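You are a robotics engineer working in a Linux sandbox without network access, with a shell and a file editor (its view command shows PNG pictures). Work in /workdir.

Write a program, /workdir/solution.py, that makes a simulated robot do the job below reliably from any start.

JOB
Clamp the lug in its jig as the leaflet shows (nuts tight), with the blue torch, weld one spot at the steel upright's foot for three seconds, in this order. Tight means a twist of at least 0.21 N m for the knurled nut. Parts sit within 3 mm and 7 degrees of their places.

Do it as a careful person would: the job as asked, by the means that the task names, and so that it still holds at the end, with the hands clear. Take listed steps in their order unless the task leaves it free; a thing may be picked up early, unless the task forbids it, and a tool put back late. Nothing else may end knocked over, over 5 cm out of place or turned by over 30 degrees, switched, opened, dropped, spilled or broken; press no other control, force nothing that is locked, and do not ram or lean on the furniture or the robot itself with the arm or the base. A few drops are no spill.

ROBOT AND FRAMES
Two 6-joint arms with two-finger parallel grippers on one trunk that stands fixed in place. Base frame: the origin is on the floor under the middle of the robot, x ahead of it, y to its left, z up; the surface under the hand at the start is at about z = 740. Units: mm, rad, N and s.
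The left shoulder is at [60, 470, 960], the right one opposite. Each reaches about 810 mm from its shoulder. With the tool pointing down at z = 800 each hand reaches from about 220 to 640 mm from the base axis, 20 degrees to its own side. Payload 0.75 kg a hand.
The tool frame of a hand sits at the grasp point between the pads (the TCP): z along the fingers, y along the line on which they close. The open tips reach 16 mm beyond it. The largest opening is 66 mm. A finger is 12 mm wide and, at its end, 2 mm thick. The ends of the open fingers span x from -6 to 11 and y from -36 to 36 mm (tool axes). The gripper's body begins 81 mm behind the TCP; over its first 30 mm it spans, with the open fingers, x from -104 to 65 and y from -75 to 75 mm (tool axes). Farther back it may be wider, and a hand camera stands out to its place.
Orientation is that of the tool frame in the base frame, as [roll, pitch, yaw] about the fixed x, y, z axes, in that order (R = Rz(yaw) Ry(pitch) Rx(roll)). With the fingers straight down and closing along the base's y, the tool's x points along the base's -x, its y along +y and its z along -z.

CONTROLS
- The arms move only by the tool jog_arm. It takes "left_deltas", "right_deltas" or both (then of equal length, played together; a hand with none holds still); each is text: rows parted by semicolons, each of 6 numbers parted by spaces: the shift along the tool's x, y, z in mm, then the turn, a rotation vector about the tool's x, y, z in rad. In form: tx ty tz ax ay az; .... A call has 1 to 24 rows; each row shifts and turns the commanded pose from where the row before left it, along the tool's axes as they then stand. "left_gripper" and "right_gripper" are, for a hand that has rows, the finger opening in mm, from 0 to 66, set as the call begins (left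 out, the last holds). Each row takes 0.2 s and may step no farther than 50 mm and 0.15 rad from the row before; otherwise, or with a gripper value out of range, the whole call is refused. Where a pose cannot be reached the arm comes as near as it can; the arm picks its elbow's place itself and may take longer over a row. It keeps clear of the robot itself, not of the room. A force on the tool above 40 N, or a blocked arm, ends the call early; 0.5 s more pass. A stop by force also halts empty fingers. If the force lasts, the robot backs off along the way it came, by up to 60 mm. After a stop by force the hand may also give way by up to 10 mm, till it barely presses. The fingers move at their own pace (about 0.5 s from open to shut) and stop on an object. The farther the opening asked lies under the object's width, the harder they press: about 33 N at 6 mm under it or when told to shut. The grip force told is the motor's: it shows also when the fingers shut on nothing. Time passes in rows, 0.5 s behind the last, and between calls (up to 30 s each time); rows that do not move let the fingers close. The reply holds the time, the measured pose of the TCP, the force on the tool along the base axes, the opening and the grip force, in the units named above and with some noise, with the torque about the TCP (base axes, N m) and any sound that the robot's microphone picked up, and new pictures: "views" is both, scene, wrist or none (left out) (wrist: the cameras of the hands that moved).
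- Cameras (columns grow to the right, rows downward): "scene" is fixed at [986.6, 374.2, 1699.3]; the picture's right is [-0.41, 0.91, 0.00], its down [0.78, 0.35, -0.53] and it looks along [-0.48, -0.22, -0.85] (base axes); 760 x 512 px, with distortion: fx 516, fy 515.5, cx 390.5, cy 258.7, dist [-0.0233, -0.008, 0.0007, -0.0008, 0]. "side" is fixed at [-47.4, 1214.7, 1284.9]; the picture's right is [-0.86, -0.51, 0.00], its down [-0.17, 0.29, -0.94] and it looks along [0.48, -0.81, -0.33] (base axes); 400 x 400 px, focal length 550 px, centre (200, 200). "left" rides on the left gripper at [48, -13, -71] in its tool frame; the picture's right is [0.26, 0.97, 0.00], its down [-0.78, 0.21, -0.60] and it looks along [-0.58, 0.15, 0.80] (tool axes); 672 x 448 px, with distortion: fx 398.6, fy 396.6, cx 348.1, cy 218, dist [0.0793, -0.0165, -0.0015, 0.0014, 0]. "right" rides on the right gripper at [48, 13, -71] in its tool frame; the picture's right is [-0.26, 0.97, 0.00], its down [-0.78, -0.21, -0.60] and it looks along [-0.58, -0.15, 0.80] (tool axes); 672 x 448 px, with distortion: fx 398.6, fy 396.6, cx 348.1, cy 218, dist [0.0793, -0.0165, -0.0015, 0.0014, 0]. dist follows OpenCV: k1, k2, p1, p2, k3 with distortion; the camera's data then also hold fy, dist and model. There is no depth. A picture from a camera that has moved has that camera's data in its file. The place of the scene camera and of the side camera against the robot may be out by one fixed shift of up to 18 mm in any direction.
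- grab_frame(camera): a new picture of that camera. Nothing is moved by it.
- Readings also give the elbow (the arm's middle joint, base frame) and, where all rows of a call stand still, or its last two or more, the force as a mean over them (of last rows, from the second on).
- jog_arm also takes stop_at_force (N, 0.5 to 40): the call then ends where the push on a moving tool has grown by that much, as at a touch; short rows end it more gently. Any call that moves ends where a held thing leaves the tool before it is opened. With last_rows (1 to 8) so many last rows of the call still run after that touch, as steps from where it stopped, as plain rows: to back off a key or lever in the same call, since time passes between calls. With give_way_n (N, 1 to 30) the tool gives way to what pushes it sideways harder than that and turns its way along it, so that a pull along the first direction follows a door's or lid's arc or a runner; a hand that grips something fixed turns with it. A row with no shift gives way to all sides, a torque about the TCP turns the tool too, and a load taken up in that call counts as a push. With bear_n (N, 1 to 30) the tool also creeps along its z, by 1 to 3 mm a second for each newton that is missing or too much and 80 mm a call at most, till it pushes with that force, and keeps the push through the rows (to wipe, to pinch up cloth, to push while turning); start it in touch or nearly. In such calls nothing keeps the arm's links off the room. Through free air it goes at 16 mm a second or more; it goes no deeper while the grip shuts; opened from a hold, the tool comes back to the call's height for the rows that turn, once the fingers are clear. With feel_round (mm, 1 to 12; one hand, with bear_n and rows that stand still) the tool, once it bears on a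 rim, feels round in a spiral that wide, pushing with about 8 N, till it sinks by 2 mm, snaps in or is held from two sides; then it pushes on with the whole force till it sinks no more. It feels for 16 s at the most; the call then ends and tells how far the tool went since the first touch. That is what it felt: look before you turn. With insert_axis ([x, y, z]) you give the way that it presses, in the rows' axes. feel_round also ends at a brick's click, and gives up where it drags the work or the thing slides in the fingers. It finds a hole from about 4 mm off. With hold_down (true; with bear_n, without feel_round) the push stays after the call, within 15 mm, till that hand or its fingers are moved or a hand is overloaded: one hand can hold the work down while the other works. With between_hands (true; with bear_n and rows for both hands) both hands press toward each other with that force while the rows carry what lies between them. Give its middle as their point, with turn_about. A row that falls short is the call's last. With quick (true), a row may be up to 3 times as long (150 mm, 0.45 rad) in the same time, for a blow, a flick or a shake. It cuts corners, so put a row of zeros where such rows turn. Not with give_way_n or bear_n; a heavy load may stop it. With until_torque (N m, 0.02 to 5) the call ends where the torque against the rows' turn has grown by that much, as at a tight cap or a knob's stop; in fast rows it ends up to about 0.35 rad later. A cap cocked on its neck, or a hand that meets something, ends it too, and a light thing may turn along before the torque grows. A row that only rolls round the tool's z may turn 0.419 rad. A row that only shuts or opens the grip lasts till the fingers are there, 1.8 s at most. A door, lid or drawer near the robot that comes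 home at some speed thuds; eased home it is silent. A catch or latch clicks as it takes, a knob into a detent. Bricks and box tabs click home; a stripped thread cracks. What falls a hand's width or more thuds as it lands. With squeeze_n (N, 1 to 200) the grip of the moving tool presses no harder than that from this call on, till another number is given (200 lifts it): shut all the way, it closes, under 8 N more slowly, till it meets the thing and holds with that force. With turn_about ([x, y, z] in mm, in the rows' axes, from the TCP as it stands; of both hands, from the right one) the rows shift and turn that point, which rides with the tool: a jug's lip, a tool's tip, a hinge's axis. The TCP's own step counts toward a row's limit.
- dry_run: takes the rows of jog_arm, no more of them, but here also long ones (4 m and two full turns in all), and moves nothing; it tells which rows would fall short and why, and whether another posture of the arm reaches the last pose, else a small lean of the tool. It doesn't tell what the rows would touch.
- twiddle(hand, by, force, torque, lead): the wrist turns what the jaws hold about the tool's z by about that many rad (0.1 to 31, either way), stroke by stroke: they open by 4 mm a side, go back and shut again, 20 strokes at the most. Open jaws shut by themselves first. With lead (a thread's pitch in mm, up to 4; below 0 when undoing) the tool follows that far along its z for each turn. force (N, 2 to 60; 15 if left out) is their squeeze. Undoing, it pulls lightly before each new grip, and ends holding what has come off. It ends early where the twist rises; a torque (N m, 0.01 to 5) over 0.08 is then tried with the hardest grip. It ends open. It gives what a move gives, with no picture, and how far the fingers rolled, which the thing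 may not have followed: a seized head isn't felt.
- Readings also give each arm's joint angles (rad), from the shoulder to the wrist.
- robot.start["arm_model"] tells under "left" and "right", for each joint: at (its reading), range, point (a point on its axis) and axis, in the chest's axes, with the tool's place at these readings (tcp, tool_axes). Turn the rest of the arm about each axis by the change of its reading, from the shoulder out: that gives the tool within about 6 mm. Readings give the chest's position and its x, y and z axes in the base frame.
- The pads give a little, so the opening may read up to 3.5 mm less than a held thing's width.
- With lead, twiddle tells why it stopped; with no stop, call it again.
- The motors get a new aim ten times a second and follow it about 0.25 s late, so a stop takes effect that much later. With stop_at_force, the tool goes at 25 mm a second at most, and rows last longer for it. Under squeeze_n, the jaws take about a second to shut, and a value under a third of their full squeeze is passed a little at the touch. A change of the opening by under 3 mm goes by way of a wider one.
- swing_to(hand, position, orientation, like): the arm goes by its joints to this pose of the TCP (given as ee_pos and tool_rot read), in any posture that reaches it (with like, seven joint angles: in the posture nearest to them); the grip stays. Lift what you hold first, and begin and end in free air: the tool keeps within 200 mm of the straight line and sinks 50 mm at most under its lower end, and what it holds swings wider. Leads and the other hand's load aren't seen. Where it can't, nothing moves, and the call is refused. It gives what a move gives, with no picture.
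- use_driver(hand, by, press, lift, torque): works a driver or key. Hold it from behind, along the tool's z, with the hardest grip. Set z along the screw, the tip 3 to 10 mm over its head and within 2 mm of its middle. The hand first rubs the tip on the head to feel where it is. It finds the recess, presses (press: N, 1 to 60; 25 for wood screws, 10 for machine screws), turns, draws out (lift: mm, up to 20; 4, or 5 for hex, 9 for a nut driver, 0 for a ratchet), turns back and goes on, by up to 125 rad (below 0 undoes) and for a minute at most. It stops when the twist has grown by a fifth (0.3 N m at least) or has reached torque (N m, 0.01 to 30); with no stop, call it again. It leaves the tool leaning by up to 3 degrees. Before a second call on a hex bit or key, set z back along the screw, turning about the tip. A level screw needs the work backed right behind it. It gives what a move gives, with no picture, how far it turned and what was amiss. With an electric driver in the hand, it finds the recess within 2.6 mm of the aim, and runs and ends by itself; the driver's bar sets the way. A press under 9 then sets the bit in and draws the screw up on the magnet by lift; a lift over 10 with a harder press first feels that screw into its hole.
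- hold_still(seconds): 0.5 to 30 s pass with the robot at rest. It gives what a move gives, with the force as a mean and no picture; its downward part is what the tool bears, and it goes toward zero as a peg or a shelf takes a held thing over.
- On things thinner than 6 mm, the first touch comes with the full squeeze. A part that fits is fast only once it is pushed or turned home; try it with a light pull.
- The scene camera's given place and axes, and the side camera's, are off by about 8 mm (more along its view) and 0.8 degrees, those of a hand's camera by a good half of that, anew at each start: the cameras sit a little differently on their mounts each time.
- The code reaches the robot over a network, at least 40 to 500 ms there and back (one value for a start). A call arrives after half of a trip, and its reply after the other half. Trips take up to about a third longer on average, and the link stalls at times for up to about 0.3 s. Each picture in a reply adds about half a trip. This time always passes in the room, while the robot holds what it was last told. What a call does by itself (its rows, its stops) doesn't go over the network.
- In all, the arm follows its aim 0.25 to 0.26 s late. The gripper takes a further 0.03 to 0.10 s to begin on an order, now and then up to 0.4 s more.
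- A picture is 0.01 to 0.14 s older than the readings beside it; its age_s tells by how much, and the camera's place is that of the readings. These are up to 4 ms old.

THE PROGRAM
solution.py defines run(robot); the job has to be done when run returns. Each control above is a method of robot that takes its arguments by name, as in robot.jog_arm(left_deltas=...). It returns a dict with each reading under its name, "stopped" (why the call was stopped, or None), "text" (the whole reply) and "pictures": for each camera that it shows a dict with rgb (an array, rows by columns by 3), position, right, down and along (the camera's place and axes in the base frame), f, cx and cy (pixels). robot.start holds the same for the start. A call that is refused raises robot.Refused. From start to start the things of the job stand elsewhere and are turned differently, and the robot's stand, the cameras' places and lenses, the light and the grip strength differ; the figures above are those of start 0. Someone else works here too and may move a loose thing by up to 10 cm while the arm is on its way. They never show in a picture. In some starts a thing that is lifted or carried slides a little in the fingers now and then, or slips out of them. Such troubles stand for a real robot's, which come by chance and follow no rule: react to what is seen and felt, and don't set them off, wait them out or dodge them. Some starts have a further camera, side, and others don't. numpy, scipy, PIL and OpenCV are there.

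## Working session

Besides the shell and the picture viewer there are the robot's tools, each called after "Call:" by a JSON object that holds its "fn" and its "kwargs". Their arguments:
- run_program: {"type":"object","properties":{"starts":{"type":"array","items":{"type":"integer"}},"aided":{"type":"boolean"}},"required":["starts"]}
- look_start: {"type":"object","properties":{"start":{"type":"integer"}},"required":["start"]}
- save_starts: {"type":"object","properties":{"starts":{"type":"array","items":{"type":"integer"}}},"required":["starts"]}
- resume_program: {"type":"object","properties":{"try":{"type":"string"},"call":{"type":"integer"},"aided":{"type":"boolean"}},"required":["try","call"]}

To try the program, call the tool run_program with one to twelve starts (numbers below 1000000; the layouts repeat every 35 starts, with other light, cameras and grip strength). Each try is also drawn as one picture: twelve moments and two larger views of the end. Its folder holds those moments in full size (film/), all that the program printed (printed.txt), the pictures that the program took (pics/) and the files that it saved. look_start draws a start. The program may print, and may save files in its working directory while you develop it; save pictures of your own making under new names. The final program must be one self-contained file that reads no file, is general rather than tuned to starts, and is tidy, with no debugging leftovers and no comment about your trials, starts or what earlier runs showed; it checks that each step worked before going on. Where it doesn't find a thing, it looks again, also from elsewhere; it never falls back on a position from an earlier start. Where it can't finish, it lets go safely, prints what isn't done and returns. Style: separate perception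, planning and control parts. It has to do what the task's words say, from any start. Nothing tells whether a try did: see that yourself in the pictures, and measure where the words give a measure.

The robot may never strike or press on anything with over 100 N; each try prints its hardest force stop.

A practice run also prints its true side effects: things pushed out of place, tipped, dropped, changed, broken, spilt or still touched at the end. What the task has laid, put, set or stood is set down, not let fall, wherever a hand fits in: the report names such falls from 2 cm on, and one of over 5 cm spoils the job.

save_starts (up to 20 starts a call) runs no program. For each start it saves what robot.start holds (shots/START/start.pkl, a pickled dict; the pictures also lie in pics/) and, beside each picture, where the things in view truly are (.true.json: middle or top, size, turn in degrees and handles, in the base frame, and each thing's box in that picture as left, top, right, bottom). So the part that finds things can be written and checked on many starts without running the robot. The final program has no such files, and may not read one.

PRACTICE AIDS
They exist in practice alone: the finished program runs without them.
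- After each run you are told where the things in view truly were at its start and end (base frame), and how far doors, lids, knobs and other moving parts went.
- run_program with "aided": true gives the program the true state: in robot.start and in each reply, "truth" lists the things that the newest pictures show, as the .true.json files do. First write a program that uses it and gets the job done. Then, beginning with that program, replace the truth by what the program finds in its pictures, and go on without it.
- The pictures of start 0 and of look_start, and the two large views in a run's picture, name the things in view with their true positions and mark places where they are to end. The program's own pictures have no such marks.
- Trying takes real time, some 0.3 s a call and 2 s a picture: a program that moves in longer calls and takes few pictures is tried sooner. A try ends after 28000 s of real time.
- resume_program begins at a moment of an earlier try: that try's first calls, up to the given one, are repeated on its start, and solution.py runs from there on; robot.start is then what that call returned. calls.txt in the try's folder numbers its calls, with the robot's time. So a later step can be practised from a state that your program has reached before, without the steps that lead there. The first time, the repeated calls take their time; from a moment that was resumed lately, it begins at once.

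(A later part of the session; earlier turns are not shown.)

Call:
{"fn": "run_program", "kwargs": {"starts": [1125,1132,1141,1138,1150,1152,1140,1139,1122,1134,1135,1136], "aided": true}}

```text
start 1125: the program ran to its end; ended at 2010 s after 882 calls; force stops 0; side effects: none; picture: runs/035_start1125/film.png
truly, at the start (base frame, mm): slotted plate middle [413.0, 324.0, 764.0], turned -53.0 degrees; steel upright middle [452.0, 430.0, 785.0], turned 37.0 degrees; gusset middle [489.0, 382.0, 771.0], turned -53.0 degrees; strap clamp middle [589.0, 70.0, 746.0], turned 167.0 degrees; gusset middle [525.0, 335.0, 771.0], turned -53.0 degrees; strap clamp middle [563.0, 178.0, 746.0], turned -144.0 degrees; knurled nut middle [336.0, -292.0, 749.0], turned -70.0 degrees; knurled nut middle [366.0, -513.0, 749.0], turned 22.0 degrees; blue torch middle [515.0, -311.0, 796.0], turned -90.0 degrees; blue torch trigger middle [515.0, -310.0, 835.0], slid to -0.0 (shut 0.0, open 5.0); slotted board middle [453.0, 355.0, 750.0], turned -53.0 degrees
truly, at the end (base frame, mm): slotted plate middle [495.0, -30.0, 764.0], turned 0.0 degrees; steel upright middle [495.0, -36.0, 796.0], turned -179.0 degrees; gusset middle [520.0, -17.0, 782.0], turned 0.0 degrees; strap clamp middle [418.0, -31.0, 774.0], turned 180.0 degrees; gusset middle [470.0, -17.0, 782.0], turned 1.0 degrees; strap clamp middle [572.0, -30.0, 774.0], turned 0.0 degrees; knurled nut middle [568.0, -30.0, 789.0], turned 26.0 degrees; knurled nut middle [422.0, -30.0, 789.0], turned 179.0 degrees; blue torch middle [516.0, -310.0, 796.0], turned -90.0 degrees; blue torch trigger middle [516.0, -309.0, 835.0], slid to -0.0 (shut 0.0, open 5.0); slotted board middle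 [451.0, 355.0, 750.0], turned -53.0 degrees; blue torch hose middle [665.0, -463.0, 756.0]
truly, parts that move: blue torch trigger slides from 0 (shut) to 5 (open) mm: -0 at the start, -0 to 5.1 on the way, -0 at the end; tack welder switch turns from 0 (shut) to 90 (open) degrees: 90 at the start, 90 to 90 on the way, 90 at the end
.12] pressed 0.0 0 q1 0.750
872 locate torch [ 20.38 -279.96 76.05 0.85 -0.09 89.79] moved [0.87 0.75 0.42 0.22 0.22 0.06] 0.80 218 0.80 218 TRUE [  21. -280.   56.] -90.0 0
876 watch right moved [-0.53 -0.63 0.55 0.04 0.06 0.06] ['0.78 186', '0.79 900'] F [ 0.4 -0.3 2.2]
876 BEAD 23.640351931254067 4.5639243 2
== checkpoint step12 call 876 t=2017
ALL DONE
calls 882 pics 241 wait 1734 total 2024

start 1132: the program ran to its end; ended at 2007 s after 1037 calls; force stops 0; side effects: none; picture: runs/035_start1132/film.png
truly, at the start (base frame, mm): slotted plate middle [499.0, 421.0, 764.0], turned -67.0 degrees; steel upright middle [563.0, 513.0, 785.0], turned 23.0 degrees; gusset middle [587.0, 458.0, 771.0], turned -67.0 degrees; strap clamp middle [411.0, 142.0, 746.0], turned -154.0 degrees; gusset middle [611.0, 403.0, 771.0], turned -67.0 degrees; strap clamp middle [496.0, 170.0, 746.0], turned -167.0 degrees; knurled nut middle [429.0, -226.0, 749.0], turned -136.0 degrees; knurled nut middle [415.0, -431.0, 749.0], turned 110.0 degrees; blue torch middle [565.0, -260.0, 796.0], turned -90.0 degrees; slotted board middle [545.0, 440.0, 750.0], turned -67.0 degrees; blue torch trigger middle [565.0, -260.0, 835.0], slid to -0.0 (shut 0.0, open 5.0)
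truly, at the end (base frame, mm): slotted plate middle [545.0, 20.0, 764.0], turned 0.0 degrees; steel upright middle [546.0, 14.0, 796.0], turned 0.0 degrees; gusset middle [520.0, 33.0, 782.0], turned 0.0 degrees; strap clamp middle [622.0, 20.0, 774.0], turned 3.0 degrees; gusset middle [570.0, 33.0, 782.0], turned 0.0 degrees; strap clamp middle [468.0, 21.0, 774.0], turned -178.0 degrees; knurled nut middle [472.0, 20.0, 789.0], turned -15.0 degrees; knurled nut middle [618.0, 20.0, 789.0], turned -118.0 degrees; blue torch middle [566.0, -261.0, 796.0], turned -90.0 degrees; slotted board middle [545.0, 441.0, 750.0], turned -67.0 degrees; blue torch trigger middle [566.0, -260.0, 835.0], slid to -0.0 (shut 0.0, open 5.0)
truly, parts that move: blue torch trigger slides from 0 (shut) to 5 (open) mm: -0 at the start, -0 to 5.1 on the way, -0 at the end; tack welder switch turns from 0 (shut) to 90 (open) degrees: 90 at the start, 90 to 90 on the way, 90 at the end
 pressed 0.0 0 q1 0.914
1030 locate torch [ 19.22 -280.64 74.97 0.23 0.24 89.88] moved [ 0.42 -0.24 -0.33 -0. 0.08 0.04] 0.84 213 0.84 213 TRUE [  21. -281.   56.] -90.0 0
1034 watch right moved [ 0.02 -0.39 -0.37 0.01 0.06 0.18] ['0.76 191', '0.75 909'] F [0.6 0.5 1.7]
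1034 BEAD 30.32980442047119 4.9010506 1
== checkpoint step12 call 1034 t=2083
ALL DONE
calls 1037 pics 243 wait 1724 total 2088

start 1141: the program ran to its end; ended at 2095 s after 968 calls; force stops 0; side effects: none; picture: runs/035_start1141/film.png
truly, at the start (base frame, mm): slotted plate middle [352.0, 358.0, 764.0], turned -103.0 degrees; steel upright middle [458.0, 395.0, 785.0], turned -13.0 degrees; gusset middle [445.0, 336.0, 771.0], turned -103.0 degrees; strap clamp middle [498.0, 180.0, 746.0], turned 38.0 degrees; gusset middle [431.0, 278.0, 771.0], turned -103.0 degrees; strap clamp middle [651.0, 129.0, 746.0], turned -80.0 degrees; knurled nut middle [284.0, -279.0, 749.0], turned 171.0 degrees; knurled nut middle [439.0, -459.0, 749.0], turned -109.0 degrees; blue torch middle [465.0, -260.0, 796.0], turned -90.0 degrees; blue torch trigger middle [465.0, -260.0, 835.0], slid to -0.0 (shut 0.0, open 5.0); slotted board middle [400.0, 347.0, 750.0], turned -103.0 degrees
truly, at the end (base frame, mm): slotted plate middle [445.0, 20.0, 764.0], turned 0.0 degrees; steel upright middle [445.0, 14.0, 796.0], turned -180.0 degrees; gusset middle [470.0, 33.0, 782.0], turned 1.0 degrees; strap clamp middle [522.0, 21.0, 774.0], turned 0.0 degrees; gusset middle [420.0, 33.0, 782.0], turned 1.0 degrees; strap clamp middle [368.0, 19.0, 774.0], turned 179.0 degrees; knurled nut middle [518.0, 20.0, 789.0], turned 23.0 degrees; knurled nut middle [372.0, 20.0, 789.0], turned 169.0 degrees; blue torch middle [465.0, -263.0, 796.0], turned -90.0 degrees; slotted board middle [401.0, 347.0, 750.0], turned -103.0 degrees; blue torch trigger middle [465.0, -263.0, 835.0], slid to -0.0 (shut 0.0, open 5.0); blue torch hose middle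 [614.0, -414.0, 756.0]
truly, parts that move: blue torch trigger slides from 0 (shut) to 5 (open) mm: -0 at the start, -0 to 5.1 on the way, -0 at the end; tack welder switch turns from 0 (shut) to 90 (open) degrees: 90 at the start, 90 to 90 on the way, 90 at the end
] pressed 0.0 0 q1 0.643
958 locate torch [ 18.43 -283.94 75.14 -0.15 -0.11 89.85] moved [-0.03 -2.15 -0.27 -0.11 -0.25 -0.17] 0.89 223 0.89 223 TRUE [  20. -283.   56.] -90.0 0
962 watch right moved [-0.12 0.03 -0. -0.1 0.02 0.02] ['0.73 194', '0.80 903'] F [0.1 0.7 2. ]
962 BEAD 27.92517884572347 4.0340633 -2
== checkpoint step12 call 962 t=2151
ALL DONE
calls 968 pics 298 wait 1806 total 2157

start 1138: the program ran to its end; ended at 1220 s after 585 calls; force stops 5, the hardest at 40 N; side effects: lj strap0 is still touched; picture: runs/035_start1138/film.png
truly, at the start (base frame, mm): slotted plate middle [524.0, 405.0, 764.0], turned -111.0 degrees; steel upright middle [634.0, 427.0, 785.0], turned -21.0 degrees; gusset middle [614.0, 371.0, 771.0], turned -111.0 degrees; strap clamp middle [391.0, 125.0, 746.0], turned 69.0 degrees; gusset middle [592.0, 315.0, 771.0], turned -111.0 degrees; strap clamp middle [425.0, 204.0, 746.0], turned 87.0 degrees; knurled nut middle [367.0, -402.0, 749.0], turned 6.0 degrees; knurled nut middle [503.0, -497.0, 749.0], turned -102.0 degrees; blue torch middle [515.0, -311.0, 796.0], turned -90.0 degrees; blue torch trigger middle [515.0, -310.0, 835.0], slid to -0.0 (shut 0.0, open 5.0)
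truly, at the end (base frame, mm): slotted plate middle [495.0, -30.0, 764.0], turned 0.0 degrees; steel upright middle [634.0, 427.0, 785.0], turned -21.0 degrees; gusset middle [614.0, 371.0, 771.0], turned -111.0 degrees; strap clamp middle [572.0, -30.0, 774.0], turned 3.0 degrees; gusset middle [592.0, 315.0, 771.0], turned -111.0 degrees; strap clamp middle [418.0, -31.0, 774.0], turned 179.0 degrees; knurled nut middle [568.0, -30.0, 789.0], turned 120.0 degrees; knurled nut middle [503.0, -497.0, 749.0], turned -102.0 degrees; blue torch middle [515.0, -311.0, 796.0], turned -90.0 degrees; blue torch trigger middle [515.0, -310.0, 835.0], slid to -0.0 (shut 0.0, open 5.0); leaflet middle [843.0, 163.0, 873.0], turned -79.0 degrees; slotted board middle [571.0, 387.0, 750.0], turned -111.0 degrees; blue torch hose middle [669.0, -461.0, 756.0]
truly, parts that move: blue torch trigger slides from 0 (shut) to 5 (open) mm: -0 at the start, -0 to -0 on the way, -0 at the end; tack welder switch turns from 0 (shut) to 90 (open) degrees: 90 at the start, 90 to 90 on the way, 90 at the end
n.py", line 1732, in settle
    self.glide(tool, pace=1)
    ~~~~~~~~~~^^^^^^^^^^^^^^
  File "solution.py", line 1713, in glide
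    return self.follow(postures, **options)
           ~~~~~~~~~~~^^^^^^^^^^^^^^^^^^^^^
  File "solution.py", line 1683, in follow
    raise Trouble(f"the {self.hand} arm was held up")
<run_path>.Trouble: the right arm was held up
calls 585 pics 187 wait 1177 total 1430

start 1150: the program ran to its end; ended at 1906 s after 1010 calls; force stops 0; side effects: none; picture: runs/035_start1150/film.png
truly, at the start (base frame, mm): slotted plate middle [500.0, 375.0, 764.0], turned -72.0 degrees; steel upright middle [572.0, 462.0, 785.0], turned 18.0 degrees; gusset middle [591.0, 405.0, 771.0], turned -72.0 degrees; strap clamp middle [415.0, 84.0, 746.0], turned -120.0 degrees; gusset middle [610.0, 348.0, 771.0], turned -72.0 degrees; strap clamp middle [533.0, 94.0, 746.0], turned 177.0 degrees; knurled nut middle [427.0, -425.0, 749.0], turned 174.0 degrees; knurled nut middle [586.0, -480.0, 749.0], turned -62.0 degrees; blue torch middle [515.0, -310.0, 796.0], turned -90.0 degrees; blue torch trigger middle [515.0, -310.0, 835.0], slid to -0.0 (shut 0.0, open 5.0); slotted board middle [548.0, 391.0, 750.0], turned -72.0 degrees
truly, at the end (base frame, mm): slotted plate middle [495.0, -30.0, 764.0], turned 0.0 degrees; steel upright middle [495.0, -35.0, 796.0], turned 0.0 degrees; gusset middle [470.0, -17.0, 782.0], turned 0.0 degrees; strap clamp middle [572.0, -30.0, 774.0], turned 3.0 degrees; gusset middle [520.0, -17.0, 782.0], turned 0.0 degrees; strap clamp middle [418.0, -30.0, 774.0], turned -180.0 degrees; knurled nut middle [568.0, -30.0, 789.0], turned 103.0 degrees; knurled nut middle [422.0, -30.0, 789.0], turned -32.0 degrees; blue torch middle [516.0, -308.0, 796.0], turned -90.0 degrees; blue torch trigger middle [516.0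, -307.0, 835.0], slid to -0.0 (shut 0.0, open 5.0); slotted board middle [548.0, 391.0, 750.0], turned -71.0 degrees; blue torch hose middle [665.0, -463.0, 756.0]
truly, parts that move: blue torch trigger slides from 0 (shut) to 5 (open) mm: -0 at the start, -0 to 5.1 on the way, -0 at the end; tack welder switch turns from 0 (shut) to 90 (open) degrees: 90 at the start, 90 to 90 on the way, 90 at the end
 pressed 0.0 0 q1 0.794
1000 locate torch [ 22.02 -280.51 78.22 0.37 -0.32 89.53] moved [ 0.94 0.4 0.45 0.15 -0.06 -0.31] 0.77 211 0.77 211 TRUE [  21. -278.   56.] -90.0 0
1004 watch right moved [ 0.03 -0.74 -0.32 0.09 0.25 0.17] ['0.74 193', '0.73 916'] F [1.5 0.1 1.5]
1004 BEAD 33.46001434326172 4.819435 2
== checkpoint step12 call 1004 t=2064
ALL DONE
calls 1010 pics 294 wait 1718 total 2070

start 1152: the program ran to its end; ended at 2434 s after 1284 calls; force stops 0; side effects: none; picture: runs/035_start1152/film.png
truly, at the start (base frame, mm): slotted plate middle [520.0, 359.0, 764.0], turned -102.0 degrees; steel upright middle [626.0, 398.0, 785.0], turned -12.0 degrees; gusset middle [614.0, 339.0, 771.0], turned -102.0 degrees; strap clamp middle [497.0, 135.0, 746.0], turned -152.0 degrees; gusset middle [601.0, 280.0, 771.0], turned -102.0 degrees; strap clamp middle [685.0, 120.0, 746.0], turned 25.0 degrees; knurled nut middle [470.0, -370.0, 749.0], turned 11.0 degrees; knurled nut middle [403.0, -493.0, 749.0], turned 144.0 degrees; blue torch middle [565.0, -261.0, 796.0], turned -90.0 degrees; blue torch trigger middle [565.0, -260.0, 835.0], slid to -0.0 (shut 0.0, open 5.0)
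truly, at the end (base frame, mm): slotted plate middle [545.0, 20.0, 764.0], turned 0.0 degrees; steel upright middle [545.0, 14.0, 796.0], turned 0.0 degrees; gusset middle [570.0, 33.0, 782.0], turned 0.0 degrees; strap clamp middle [622.0, 20.0, 774.0], turned 3.0 degrees; gusset middle [520.0, 33.0, 782.0], turned 0.0 degrees; strap clamp middle [468.0, 20.0, 774.0], turned -177.0 degrees; knurled nut middle [618.0, 20.0, 789.0], turned 84.0 degrees; knurled nut middle [472.0, 20.0, 789.0], turned -91.0 degrees; blue torch middle [566.0, -263.0, 796.0], turned -90.0 degrees; blue torch trigger middle [566.0, -262.0, 835.0], slid to -0.0 (shut 0.0, open 5.0); slotted board middle [568.0, 349.0, 750.0], turned -102.0 degrees
truly, parts that move: blue torch trigger slides from 0 (shut) to 5 (open) mm: -0 at the start, -0 to 5.1 on the way, -0 at the end; tack welder switch turns from 0 (shut) to 90 (open) degrees: 90 at the start, 90 to 90 on the way, 90 at the end
pressed 0.0 0 q1 0.939
1277 locate torch [ 20.42 -280.89 76.61 0.45 -0.22 89.85] moved [ 1.08 -0.29 0.82 0.04 -0.04 -0.29] 0.89 163 0.89 163 TRUE [  21. -283.   56.] -90.0 0
1281 watch right moved [-0.1 -0.23 -0.42 0.03 0.03 0.06] ['0.75 189', '0.74 879'] F [1.1 0.2 1.7]
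1281 BEAD 22.08677514394124 4.190418 0
== checkpoint step12 call 1281 t=2562
ALL DONE
calls 1284 pics 357 wait 2138 total 2566

start 1140: the program ran to its end; ended at 2070 s after 965 calls; force stops 0; side effects: none; picture: runs/035_start1140/film.png
truly, at the start (base frame, mm): slotted plate middle [440.0, 387.0, 764.0], turned -61.0 degrees; steel upright middle [493.0, 486.0, 785.0], turned 29.0 degrees; gusset middle [523.0, 434.0, 771.0], turned -61.0 degrees; strap clamp middle [297.0, 172.0, 746.0], turned -53.0 degrees; gusset middle [553.0, 382.0, 771.0], turned -61.0 degrees; strap clamp middle [543.0, 154.0, 746.0], turned -71.0 degrees; knurled nut middle [336.0, -356.0, 749.0], turned -19.0 degrees; knurled nut middle [370.0, -453.0, 749.0], turned -157.0 degrees; blue torch middle [465.0, -261.0, 796.0], turned -90.0 degrees; blue torch trigger middle [465.0, -260.0, 835.0], slid to -0.0 (shut 0.0, open 5.0); slotted board middle [483.0, 411.0, 750.0], turned -61.0 degrees
truly, at the end (base frame, mm): slotted plate middle [445.0, 20.0, 764.0], turned 0.0 degrees; steel upright middle [446.0, 14.0, 796.0], turned 0.0 degrees; gusset middle [421.0, 33.0, 782.0], turned 0.0 degrees; strap clamp middle [368.0, 20.0, 774.0], turned 179.0 degrees; gusset middle [471.0, 33.0, 782.0], turned 0.0 degrees; strap clamp middle [522.0, 20.0, 774.0], turned 3.0 degrees; knurled nut middle [518.0, 20.0, 789.0], turned 31.0 degrees; knurled nut middle [372.0, 20.0, 789.0], turned -108.0 degrees; blue torch middle [466.0, -262.0, 796.0], turned -90.0 degrees; blue torch trigger middle [466.0, -262.0, 835.0], slid to -0.0 (shut 0.0, open 5.0); slotted board middle [484.0, 409.0, 750.0], turned -61.0 degrees; blue torch hose middle [614.0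, -415.0, 756.0]
truly, parts that move: blue torch trigger slides from 0 (shut) to 5 (open) mm: -0 at the start, -0 to 5.1 on the way, -0 at the end; tack welder switch turns from 0 (shut) to 90 (open) degrees: 90 at the start, 90 to 90 on the way, 90 at the end
29] pressed 0.0 0 q1 0.643
955 locate torch [ 20.65 -282.76 76.09 -0.2 -0.43 89.65] moved [ 0.78 -1.41 -0.02 -0.07 -0.05 -0.08] 0.88 219 0.88 219 TRUE [  21. -282.   56.] -90.0 0
959 watch right moved [-0.3 0.5 0.26 -0.18 0.06 -0.03] ['0.72 193', '0.77 921'] F [1.7 1. 1.5]
959 BEAD 25.840008099873856 8.388055 0
== checkpoint step12 call 959 t=2202
ALL DONE
calls 965 pics 290 wait 1867 total 2209

start 1139: the program ran to its end; ended at 1541 s after 781 calls; force stops 0; side effects: none; picture: runs/035_start1139/film.png
truly, at the start (base frame, mm): slotted plate middle [495.0, 312.0, 764.0], turned -68.0 degrees; steel upright middle [562.0, 403.0, 785.0], turned 22.0 degrees; gusset middle [584.0, 347.0, 771.0], turned -68.0 degrees; strap clamp middle [435.0, 100.0, 746.0], turned 56.0 degrees; gusset middle [607.0, 291.0, 771.0], turned -68.0 degrees; strap clamp middle [571.0, 105.0, 746.0], turned -60.0 degrees; knurled nut middle [416.0, -406.0, 749.0], turned 135.0 degrees; knurled nut middle [506.0, -590.0, 749.0], turned -157.0 degrees; blue torch middle [565.0, -361.0, 796.0], turned -90.0 degrees; blue torch trigger middle [565.0, -360.0, 835.0], slid to -0.0 (shut 0.0, open 5.0)
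truly, at the end (base frame, mm): slotted plate middle [546.0, -80.0, 764.0], turned 0.0 degrees; steel upright middle [545.0, -86.0, 796.0], turned -180.0 degrees; gusset middle [584.0, 348.0, 771.0], turned -68.0 degrees; strap clamp middle [622.0, -80.0, 774.0], turned 0.0 degrees; gusset middle [606.0, 292.0, 771.0], turned -68.0 degrees; strap clamp middle [468.0, -79.0, 774.0], turned 180.0 degrees; knurled nut middle [618.0, -80.0, 789.0], turned 9.0 degrees; knurled nut middle [472.0, -80.0, 789.0], turned -135.0 degrees; blue torch middle [565.0, -361.0, 796.0], turned -90.0 degrees; blue torch trigger middle [565.0, -360.0, 835.0], slid to -0.0 (shut 0.0, open 5.0); slotted board middle [541.0, 331.0, 750.0], turned -68.0 degrees
truly, parts that move: blue torch trigger slides from 0 (shut) to 5 (open) mm: -0 at the start, -0 to -0 on the way, -0 at the end; tack welder switch turns from 0 (shut) to 90 (open) degrees: 90 at the start, 90 to 90 on the way, 90 at the end
step(whim=0.3 * len(troubles)):
       ~~~~^^^^^^^^^^^^^^^^^^^^^^^^^^
  File "solution.py", line 1985, in install
    move = self.planner.next_move(self.bench.loose(kind), seat, whim)
  File "solution.py", line 1492, in next_move
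    raise Trouble(f"no hand can bring the {kind.name} to its seat")
<run_path>.Trouble: no hand can bring the gusset to its seat
calls 781 pics 191 wait 1376 total 1667

start 1122: the program ran to its end; ended at 2406 s after 1093 calls; force stops 0; side effects: none; picture: runs/035_start1122/film.png
truly, at the start (base frame, mm): slotted plate middle [530.0, 316.0, 764.0], turned -82.0 degrees; steel upright middle [615.0, 389.0, 785.0], turned 8.0 degrees; gusset middle [624.0, 329.0, 771.0], turned -82.0 degrees; strap clamp middle [574.0, 165.0, 746.0], turned -158.0 degrees; gusset middle [633.0, 270.0, 771.0], turned -82.0 degrees; strap clamp middle [489.0, 80.0, 746.0], turned 160.0 degrees; knurled nut middle [344.0, -206.0, 749.0], turned 81.0 degrees; knurled nut middle [298.0, -400.0, 749.0], turned 177.0 degrees; blue torch middle [465.0, -361.0, 796.0], turned -90.0 degrees; blue torch trigger middle [465.0, -360.0, 835.0], slid to -0.0 (shut 0.0, open 5.0); slotted board middle [579.0, 323.0, 750.0], turned -82.0 degrees
truly, at the end (base frame, mm): slotted plate middle [445.0, -80.0, 764.0], turned 0.0 degrees; steel upright middle [445.0, -86.0, 796.0], turned 0.0 degrees; gusset middle [420.0, -67.0, 782.0], turned 1.0 degrees; strap clamp middle [368.0, -80.0, 774.0], turned 180.0 degrees; gusset middle [470.0, -67.0, 782.0], turned 0.0 degrees; strap clamp middle [522.0, -80.0, 774.0], turned -1.0 degrees; knurled nut middle [518.0, -80.0, 789.0], turned -154.0 degrees; knurled nut middle [372.0, -80.0, 789.0], turned 118.0 degrees; blue torch middle [465.0, -363.0, 796.0], turned -90.0 degrees; blue torch trigger middle [465.0, -363.0, 835.0], slid to -0.0 (shut 0.0, open 5.0); blue torch hose middle [616.0, -513.0, 756.0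]; slotted board middle [577.0, 324.0, 750.0], turned -81.0 degrees
truly, parts that move: blue torch trigger slides from 0 (shut) to 5 (open) mm: -0 at the start, -0 to 5 on the way, -0 at the end; tack welder switch turns from 0 (shut) to 90 (open) degrees: 90 at the start, 90 to 90 on the way, 90 at the end
ressed 0.0 0 q1 0.609
1085 locate torch [ 20.23 -282.8 76.28 -0.18 -0.38 89.57] moved [ 0.03 -2.13 -0.8 0.09 -0.06 -0.3 ] 0.87 233 0.87 233 TRUE [  20. -283.   56.] -90.0 0
1087 watch right moved [ 0.06 -0.51 0.02 0.03 0.17 0.08] ['0.73 190', '0.75 889'] F [1. 0.6 2.2]
1087 BEAD 20.101804415384926 4.4461985 3
== checkpoint step12 call 1087 t=2457
ALL DONE
calls 1093 pics 310 wait 2116 total 2463

start 1134: the program ran to its end; ended at 2059 s after 1074 calls; force stops 0; side effects: none; picture: runs/035_start1134/film.png
truly, at the start (base frame, mm): slotted plate middle [446.0, 432.0, 764.0], turned -109.0 degrees; steel upright middle [555.0, 457.0, 785.0], turned -19.0 degrees; gusset middle [536.0, 401.0, 771.0], turned -109.0 degrees; strap clamp middle [463.0, 240.0, 746.0], turned -41.0 degrees; gusset middle [517.0, 344.0, 771.0], turned -109.0 degrees; strap clamp middle [492.0, 136.0, 746.0], turned 154.0 degrees; knurled nut middle [450.0, -121.0, 749.0], turned -2.0 degrees; knurled nut middle [453.0, -272.0, 749.0], turned 162.0 degrees; blue torch middle [565.0, -261.0, 796.0], turned -90.0 degrees; blue torch trigger middle [565.0, -260.0, 835.0], slid to -0.0 (shut 0.0, open 5.0); slotted board middle [493.0, 416.0, 750.0], turned -109.0 degrees
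truly, at the end (base frame, mm): slotted plate middle [545.0, 20.0, 764.0], turned 0.0 degrees; steel upright middle [545.0, 14.0, 796.0], turned 0.0 degrees; gusset middle [520.0, 33.0, 782.0], turned 1.0 degrees; strap clamp middle [622.0, 20.0, 774.0], turned 3.0 degrees; gusset middle [570.0, 33.0, 782.0], turned 0.0 degrees; strap clamp middle [468.0, 20.0, 774.0], turned -179.0 degrees; knurled nut middle [618.0, 20.0, 789.0], turned -39.0 degrees; knurled nut middle [472.0, 20.0, 789.0], turned -74.0 degrees; blue torch middle [566.0, -260.0, 796.0], turned -90.0 degrees; slotted board middle [494.0, 415.0, 750.0], turned -109.0 degrees; blue torch trigger middle [566.0, -260.0, 835.0], slid to -0.0 (shut 0.0, open 5.0)
truly, parts that move: blue torch trigger slides from 0 (shut) to 5 (open) mm: -0 at the start, -0 to 5.1 on the way, -0 at the end; tack welder switch turns from 0 (shut) to 90 (open) degrees: 90 at the start, 90 to 90 on the way, 90 at the end
] pressed 0.0 0 q1 0.893
1064 locate torch [ 22.34 -280.36 78.47 0.22 -0.25 89.53] moved [ 0.55 0.67 0.32 0.05 -0.01 -0.17] 0.81 147 0.81 147 TRUE [  21. -280.   56.] -90.0 0
1068 watch right moved [ 0.16 0.12 1.04 0.2 -0. 0.2 ] ['0.72 163', '0.78 842'] F [1.2 0.4 1.9]
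1068 BEAD 33.637942949930824 5.477259 -5
== checkpoint step12 call 1068 t=2189
ALL DONE
calls 1074 pics 282 wait 1856 total 2195

start 1135: the program ran to its end; ended at 1939 s after 986 calls; force stops 0; side effects: none; picture: runs/035_start1135/film.png
truly, at the start (base frame, mm): slotted plate middle [487.0, 386.0, 764.0], turned -128.0 degrees; steel upright middle [599.0, 375.0, 785.0], turned -38.0 degrees; gusset middle [563.0, 327.0, 771.0], turned -128.0 degrees; strap clamp middle [443.0, 100.0, 746.0], turned 16.0 degrees; gusset middle [526.0, 280.0, 771.0], turned -128.0 degrees; strap clamp middle [393.0, 178.0, 746.0], turned 152.0 degrees; knurled nut middle [324.0, -182.0, 749.0], turned 122.0 degrees; knurled nut middle [298.0, -504.0, 749.0], turned 61.0 degrees; blue torch middle [465.0, -311.0, 796.0], turned -90.0 degrees; blue torch trigger middle [465.0, -310.0, 835.0], slid to -0.0 (shut 0.0, open 5.0)
truly, at the end (base frame, mm): slotted plate middle [445.0, -30.0, 764.0], turned 0.0 degrees; steel upright middle [445.0, -36.0, 796.0], turned 0.0 degrees; gusset middle [419.0, -17.0, 782.0], turned 0.0 degrees; strap clamp middle [522.0, -29.0, 774.0], turned 0.0 degrees; gusset middle [470.0, -17.0, 782.0], turned 0.0 degrees; strap clamp middle [368.0, -29.0, 774.0], turned -180.0 degrees; knurled nut middle [518.0, -30.0, 789.0], turned -155.0 degrees; knurled nut middle [372.0, -30.0, 789.0], turned -116.0 degrees; blue torch middle [466.0, -313.0, 796.0], turned -90.0 degrees; blue torch trigger middle [466.0, -312.0, 835.0], slid to -0.0 (shut 0.0, open 5.0); slotted board middle [524.0, 355.0, 750.0], turned -128.0 degrees; blue torch hose middle [615.0, -464.0, 756.0]
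truly, parts that move: blue torch trigger slides from 0 (shut) to 5 (open) mm: -0 at the start, -0 to 5.1 on the way, -0 at the end; tack welder switch turns from 0 (shut) to 90 (open) degrees: 90 at the start, 90 to 90 on the way, 90 at the end
0.09] pressed 0.0 0 q1 0.634
976 locate torch [ 20. -282.04 75.62 0.05 -0.14 89.73] moved [ 0.3 -1.26 -0.3 0.14 -0.15 -0.3 ] 0.88 218 0.88 218 TRUE [  21. -283.   56.] -90.0 0
980 watch right moved [ 0.43 0. 0.66 -0.09 0.11 0.16] ['0.72 178', '0.80 851'] F [ 0.9 -0.1 1. ]
980 BEAD 25.572199821472168 3.267801 -8
== checkpoint step12 call 980 t=2192
ALL DONE
calls 986 pics 316 wait 1833 total 2198

start 1136: the program ran to its end; ended at 2012 s after 1080 calls; force stops 0; side effects: none; picture: runs/035_start1136/film.png
truly, at the start (base frame, mm): slotted plate middle [473.0, 332.0, 764.0], turned -84.0 degrees; steel upright middle [560.0, 402.0, 785.0], turned 6.0 degrees; gusset middle [568.0, 343.0, 771.0], turned -84.0 degrees; strap clamp middle [415.0, 59.0, 746.0], turned 67.0 degrees; gusset middle [575.0, 283.0, 771.0], turned -84.0 degrees; strap clamp middle [595.0, 38.0, 746.0], turned -170.0 degrees; knurled nut middle [371.0, -264.0, 749.0], turned -76.0 degrees; knurled nut middle [369.0, -411.0, 749.0], turned -38.0 degrees; blue torch middle [465.0, -360.0, 796.0], turned -90.0 degrees; blue torch trigger middle [465.0, -360.0, 835.0], slid to -0.0 (shut 0.0, open 5.0); slotted board middle [522.0, 337.0, 750.0], turned -84.0 degrees
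truly, at the end (base frame, mm): slotted plate middle [446.0, -80.0, 764.0], turned 0.0 degrees; steel upright middle [446.0, -86.0, 796.0], turned 0.0 degrees; gusset middle [471.0, -67.0, 782.0], turned 0.0 degrees; strap clamp middle [522.0, -80.0, 774.0], turned 2.0 degrees; gusset middle [421.0, -67.0, 782.0], turned 1.0 degrees; strap clamp middle [368.0, -80.0, 774.0], turned 180.0 degrees; knurled nut middle [372.0, -80.0, 789.0], turned 24.0 degrees; knurled nut middle [518.0, -80.0, 789.0], turned 34.0 degrees; blue torch middle [466.0, -362.0, 796.0], turned -90.0 degrees; blue torch trigger middle [466.0, -361.0, 835.0], slid to -0.0 (shut 0.0, open 5.0); slotted board middle [522.0, 338.0, 750.0], turned -83.0 degrees; blue torch hose middle [615.0, -514.0, 756.0]
truly, parts that move: blue torch trigger slides from 0 (shut) to 5 (open) mm: -0 at the start, -0 to 5.1 on the way, -0 at the end; tack welder switch turns from 0 (shut) to 90 (open) degrees: 90 at the start, 90 to 90 on the way, 90 at the end
ssed 0.0 0 q1 0.614
1070 locate torch [ 20.77 -281.32 76.02 -0.29 -0.27 89.56] moved [ 0.03 -0.5 -0.39 0.01 -0.06 -0.41] 0.85 222 0.85 222 TRUE [  21. -282.   56.] -90.0 0
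1074 watch right moved [-0.4 -0.4 0.34 -0.01 0.07 -0.01] ['0.72 186', '0.73 899'] F [1.6 1.2 3. ]
1074 BEAD 30.226284344991043 4.642418 -2
== checkpoint step12 call 1074 t=2309
ALL DONE
calls 1080 pics 338 wait 1897 total 2316
```

```bash
cd /workdir; ./dg 035; grep -n "STROKES" runs/035_start1138/printed.txt
```

```text
--- runs/035_start1122
57 HEARD thud
57 STOP left stopped in row 8 (left hand): the held thing left the tool; the commanded pose is now the measured one []
58 TROUBLE the plate slipped out of the fingers
718 STOP right stopped in row 2 (right hand): the held thing left the tool; the commanded pose is now the measured one []
--- runs/035_start1125
--- runs/035_start1132
100 TROUBLE the clamp has moved
--- runs/035_start1134
301 TROUBLE the nut does not rest on its seat
580 TROUBLE the fingers missed the nut
--- runs/035_start1135
--- runs/035_start1136
--- runs/035_start1138
173 TROUBLE a pose is out of the right arm's reach
346 TROUBLE a pose is out of the right arm's reach
353 STOP right stopped in row 5 (right hand): the held thing left the tool; the commanded pose is now the measured one []
354 TROUBLE the nut slipped out of the fingers
466 STOP right stopped in row 16 (right hand): the force on the tool passed its limit at 40 N (the readings are from after the stop); the commanded po
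467 TROUBLE the right arm was held up
496 STOP right stopped in row 12 (right hand): the force on the tool passed its limit at 40 N (the readings are from after the stop); the commanded po
497 TROUBLE the right arm was held up
525 STOP right stopped in row 10 (right hand): the force on the tool passed its limit at 40 N (the readings are from after the stop); the commanded po
526 TROUBLE the right arm was held up
555 STOP right stopped in row 15 (right hand): the force on the tool passed its limit at 40 N (the readings are from after the stop); the commanded po
556 TROUBLE the right arm was held up
584 STOP right stopped in row 17 (right hand): the force on the tool passed its limit at 40 N (the readings are from after the stop); the commanded po
585 TROUBLE the right arm was held up
--- runs/035_start1139
769 TROUBLE no hand can bring the gusset to its seat
775 TROUBLE no hand can bring the gusset to its seat
777 TROUBLE no hand can bring the gusset to its seat
779 TROUBLE no hand can bring the gusset to its seat
781 TROUBLE no hand can bring the gusset to its seat
--- runs/035_start1140
--- runs/035_start1141
102 STOP left stopped in row 5 (left hand): the held thing left the tool; the commanded pose is now the measured one []
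103 TROUBLE the plate slipped out of the fingers
134 STOP left stopped in row 9 (left hand): the held thing left the tool; the commanded pose is now the measured one []
135 TROUBLE the plate slipped out of the fingers
--- runs/035_start1150
--- runs/035_start1152
811 STOP left stopped in row 12 (left hand): the held thing left the tool; the commanded pose is now the measured one []
319:377 STROKES right 15 head 84 lean 35 camz -0.6 head 0 lean 35 camz -0.6
347:480 STROKES right 15 head 84 lean 35 camz -0.6 head 0 lean 35 camz -0.6
358:510 STROKES right 15 head 84 lean 35 camz -0.6 head 0 lean 35 camz -0.6
369:539 STROKES right 15 head 84 lean 35 camz -0.6 head 0 lean 35 camz -0.6
380:569 STROKES right 15 head 84 lean 35 camz -0.6 head 0 lean 35 camz -0.6
```

```bash
cd /workdir; W=190 ./pr 035:1138 330 530
```

```text
331 watch right moved [0.25 -0.54 -0.3 0.3 0.06 -0.04] [0.91 167, 0.76 465, 0.55 168] F [2.6 1.8 -3.8]
331 watch left moved [-0.24 -0.52 0.06 0.09 -0.02 0.13] [0.78 177, 0.82 413, 0.78 50] F [-4. 2.6 2.5]
331 nut [78.77 7.46 87.71 1.27 -1.08 -14.03] slip [0.05 0.04 -0.16 -0.03 -0.16 -0.18] TRUE [78. 8. 96.] 177.0 1
334 watch right moved [-0.18 -0.37 -0.23 0.23 -0.06 -0.01] [0.92 199, 0.77 503, 0.53 168] F [0. 0.2 2.7]
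334 watch left moved [0.14 -0.01 -0.07 0.01 -0.03 0.02] [0.79 171, 0.82 402, 0.79 45] F [-4. 2.6 2.5]
334 nut [78.58 5.27 60.95 0.64 -0.5 -14.66] slip [-0.04 -0.05 0.17 0.04 0.34 0.04] TRUE [79. 6. 70.] 177.0 0
337 watch right moved [-0.05 -0.24 0.08 0.17 -0.02 -0.02] [0.92 196, 0.76 506, 0.53 168] F [6.5 4.3 -0.3]
337 watch left moved [-0. -0.02 -0.06 -0.01 -0.04 0.03] [0.79 164, 0.81 399, 0.78 47] F [-4. 2.6 2.5]
337 nut [78.5 5.56 58.15 0.52 -0.1 -14.8] slip [-0.02 -0.01 0. 0. -0.07 -0.04] TRUE [78. 6. 67.] 177.0 0
337 SINK [4.8 5.56 18.15 0.5 -0.16 0.2] pressed 0.0 0 q1 1.220
340 watch right moved [-0.18 0.24 0.19 -0.02 0. 0.02] [0.91 210, 0.80 528, 0.61 162] F [-2.1 -2.5 5.5]
340 watch left moved [-0.08 -0.03 0. -0.02 -0.05 -0.02] [0.80 139, 0.80 356, 0.57 43] F [-4. 2.6 2.5]
340 nut [74.01 1.91 45.59 7.45 -2.83 -15.03] slip [-0.6 0.01 -0.6 -0.19 9.34 -0.13] TRUE [73. 0. 55.] 169.0 0
340 SINK [0.31 1.91 5.59 7. -3.77 -0.05] pressed 0.0 0 q1 1.230
343 watch right moved [0.21 0.07 -0.12 -0.04 0.08 -0.01] [0.90 213, 0.80 527, 0.60 158] F [4.4 3.8 -14.6]
343 watch left moved [0.19 0.42 -0.27 -0.01 -0.01 0.05] [0.80 141, 0.80 365, 0.59 45] F [-4. 2.6 2.5]
343 nut [73.81 1.72 45.84 6.66 -2.43 -14.9] slip [-0.41 -0.03 1.44 -0.57 1.03 -0.12] TRUE [73. 0. 55.] 167.0 0
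346 watch right moved [1.66 0.93 0.05 0.01 0.12 -0.05] [0.93 229, 0.81 532, 0.59 176] F [-8.6 -6.2 -9.]
346 watch left moved [0.11 0.32 -0.24 -0. 0. 0.03] [0.80 143, 0.82 356, 0.76 30] F [-4. 2.6 2.5]
346 nut [73.35 0.54 46.21 2.89 -1.14 -14.64] slip [-5. 0.02 -0.41 -0.29 3.58 0.03] TRUE [73. 0. 55.] 164.0 0
346 TROUBLE a pose is out of the right arms reach
== checkpoint trouble call 346 t=861
353 STOP right stopped in row 5 (right hand): the held thing left the tool; the commanded pose is now the measured one []
354 TROUBLE the nut slipped out of the fingers
== checkpoint trouble call 354 t=874
367 choose nut [67.82 -4.84 60.15 -8.94 12.24 23.59] [0.31 92, 0.30 90, 0.54 101] [-4.3 -0.2 -0.4 -2.2 -2.4 -0.7 -0.9 -0.4 -0.6 -1.3 -1.] TRUE [73. 0. 55.] 162.0 0
367 hover 10.5
369 choose nut [74.73 3.47 42.62 2.18 -11.6 94.88] [0.90 86] [4.3 4.3 4.3 4.1 4.3 4.5 4.5 4.5 3.1 4.7] TRUE [73. 0. 55.] 162.0 0
377 choose nut [73.39 0.53 44.29 -1.12 0.28 20.85] [0.84 102, 0.86 105, 0.74 118] [3.4 7.3 7.3 7.3 7.4 7.4 7.4 7.2 3.5 7.4 3.3] TRUE [73. 0. 55.] 162.0 0
377 hover 0.2
== checkpoint recovered call 377 t=931
== checkpoint on_stud call 377 t=931
377 STROKES right 15 head 84 lean 35 camz -0.6 head 0 lean 35 camz -0.6
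381 watch right moved [1.17 -0.53 0.39 -0.06 0.06 0.24] [0.83 156, 0.82 636, 0.78 157] F [4.1 3.2 1.4]
381 nut [72.95 -0.66 46.54 -0.84 0.31 -0.] slip [0. 0. 0. 0. 0. 0.] TRUE [73. 0. 55.] 162.0 0
388 stroke 8 at 6.54 gap 28.9 twist [0.19] grip 7.9 TRUE [73. 0. 55.] 161.0 0
391 stroke 8 at 6.24 gap 28.9 twist [0.14] grip 6.9 TRUE [73. 0. 55.] 73.0 0
394 stroke 8 at 5.95 gap 29.2 twist [0.15] grip 7.5 TRUE [73. 0. 54.] -102.0 0
397 stroke 8 at 5.66 gap 29.2 twist [0.2] grip 7.3 TRUE [73. 0. 54.] -102.0 0
400 stroke 8 at 5.37 gap 29.6 twist [0.2] grip 8.0 TRUE [73. 0. 54.] 172.0 0
403 stroke 8 at 5.08 gap 28.6 twist [0.16] grip 8.9 TRUE [73. 0. 54.] 91.0 0
406 stroke 8 at 4.79 gap 28.9 twist [0.16] grip 7.5 TRUE [73. 0. 53.] -74.0 0
411 stroke 8 at 4.49 gap 28.9 twist [0.18] grip 7.2 TRUE [73. 0. 53.] -74.0 0
416 stroke 8 at 4.20 gap 29.2 twist [0.13] grip 7.1 TRUE [73. 0. 53.] -164.0 0
419 stroke 8 at 3.91 gap 29.6 twist [0.14] grip 7.8 TRUE [73. 0. 52.] 29.0 0
424 stroke 8 at 3.62 gap 28.9 twist [0.18] grip 6.3 TRUE [73. 0. 52.] 29.0 0
429 stroke 8 at 3.33 gap 28.9 twist [0.17] grip 7.3 TRUE [73. 0. 52.] -44.0 0
433 stroke 8 at 3.04 gap 29.2 twist [0.15] grip 7.6 TRUE [73. 0. 51.] 141.0 0
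438 stroke 8 at 2.74 gap 29.2 twist [0.12] grip 8.2 TRUE [73. 0. 51.] 141.0 0
442 stroke 8 at 2.45 gap 28.9 twist [0.14] grip 6.9 TRUE [73. 0. 51.] 66.0 0
447 stroke 8 at 2.16 gap 28.9 twist [0.15] grip 6.8 TRUE [73. 0. 51.] -15.0 0
453 stroke 8 at 1.87 gap 28.9 twist [0.15] grip 6.5 TRUE [73. 0. 50.] 167.0 0
462 stroke 8 at 1.58 gap 28.9 twist [0.15] grip 6.5 TRUE [73. 0. 50.] 166.0 0
466 STOP right stopped in row 16 (right hand): the force on the tool passed its limit at 40 N (the readings are from after the stop); the commanded pose is now the measured one []
467 TROUBLE the right arm was held up
== checkpoint trouble call 467 t=1153
480 choose nut [73.12 0.38 39.07 -1.08 -0.7 -105.95] [0.84 96, 0.83 96, 0.76 113] [7. 7.1 7.1 7. 7.1 6.9 6.9 6.9 7.1 1.9 2.] TRUE [73. 0. 50.] 76.0 0
480 hover -1.1
== checkpoint recovered call 480 t=1177
== checkpoint on_stud call 480 t=1177
480 STROKES right 15 head 84 lean 35 camz -0.6 head 0 lean 35 camz -0.6
484 watch right moved [0.22 1.36 -0.33 -0.26 -0.04 -0.13] [0.77 161, 0.70 608, 0.73 160] F [1.5 1.5 1.7]
484 nut [73.1 0.66 40.67 -1.07 0.31 -0.] slip [0. 0. 0. 0. 0. 0.] TRUE [73. 0. 50.] 76.0 0
492 stroke 8 at 0.67 gap 28.9 twist [0.15] grip 8.1 TRUE [73. 0. 50.] 75.0 0
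496 STOP right stopped in row 12 (right hand): the force on the tool passed its limit at 40 N (the readings are from after the stop); the commanded pose is now the measured one []
497 TROUBLE the right arm was held up
== checkpoint trouble call 497 t=1215
510 choose nut [73.25 0.35 38.62 -1.35 0.28 -3.54] [0.85 97, 0.86 98, 0.74 111] [7.2 7.1 7.2 7.1 7.1 7.1 7.2 7.1 7.2 7.2 3.3] TRUE [73. 0. 50.] -14.0 0
510 hover -1.6
== checkpoint recovered call 510 t=1238
== checkpoint on_stud call 510 t=1238
510 STROKES right 15 head 84 lean 35 camz -0.6 head 0 lean 35 camz -0.6
514 watch right moved [0.27 1.09 -0.48 -0.2 -0.02 -0.07] [0.79 153, 0.70 615, 0.76 159] F [-1.9 -1.7 1.7]
514 nut [73.47 1.12 40.11 -1.1 0.14 -0.] slip [0. 0. 0. 0. 0. 0.] TRUE [73. 0. 50.] -14.0 0
522 stroke 8 at 0.11 gap 28.9 twist [0.2] grip 7.1 TRUE [73. 0. 49.] -105.0 0
525 STOP right stopped in row 10 (right hand): the force on the tool passed its limit at 40 N (the readings are from after the stop); the commanded pose is now the measured one []
526 TROUBLE the right arm was held up
== checkpoint trouble call 526 t=1279
```

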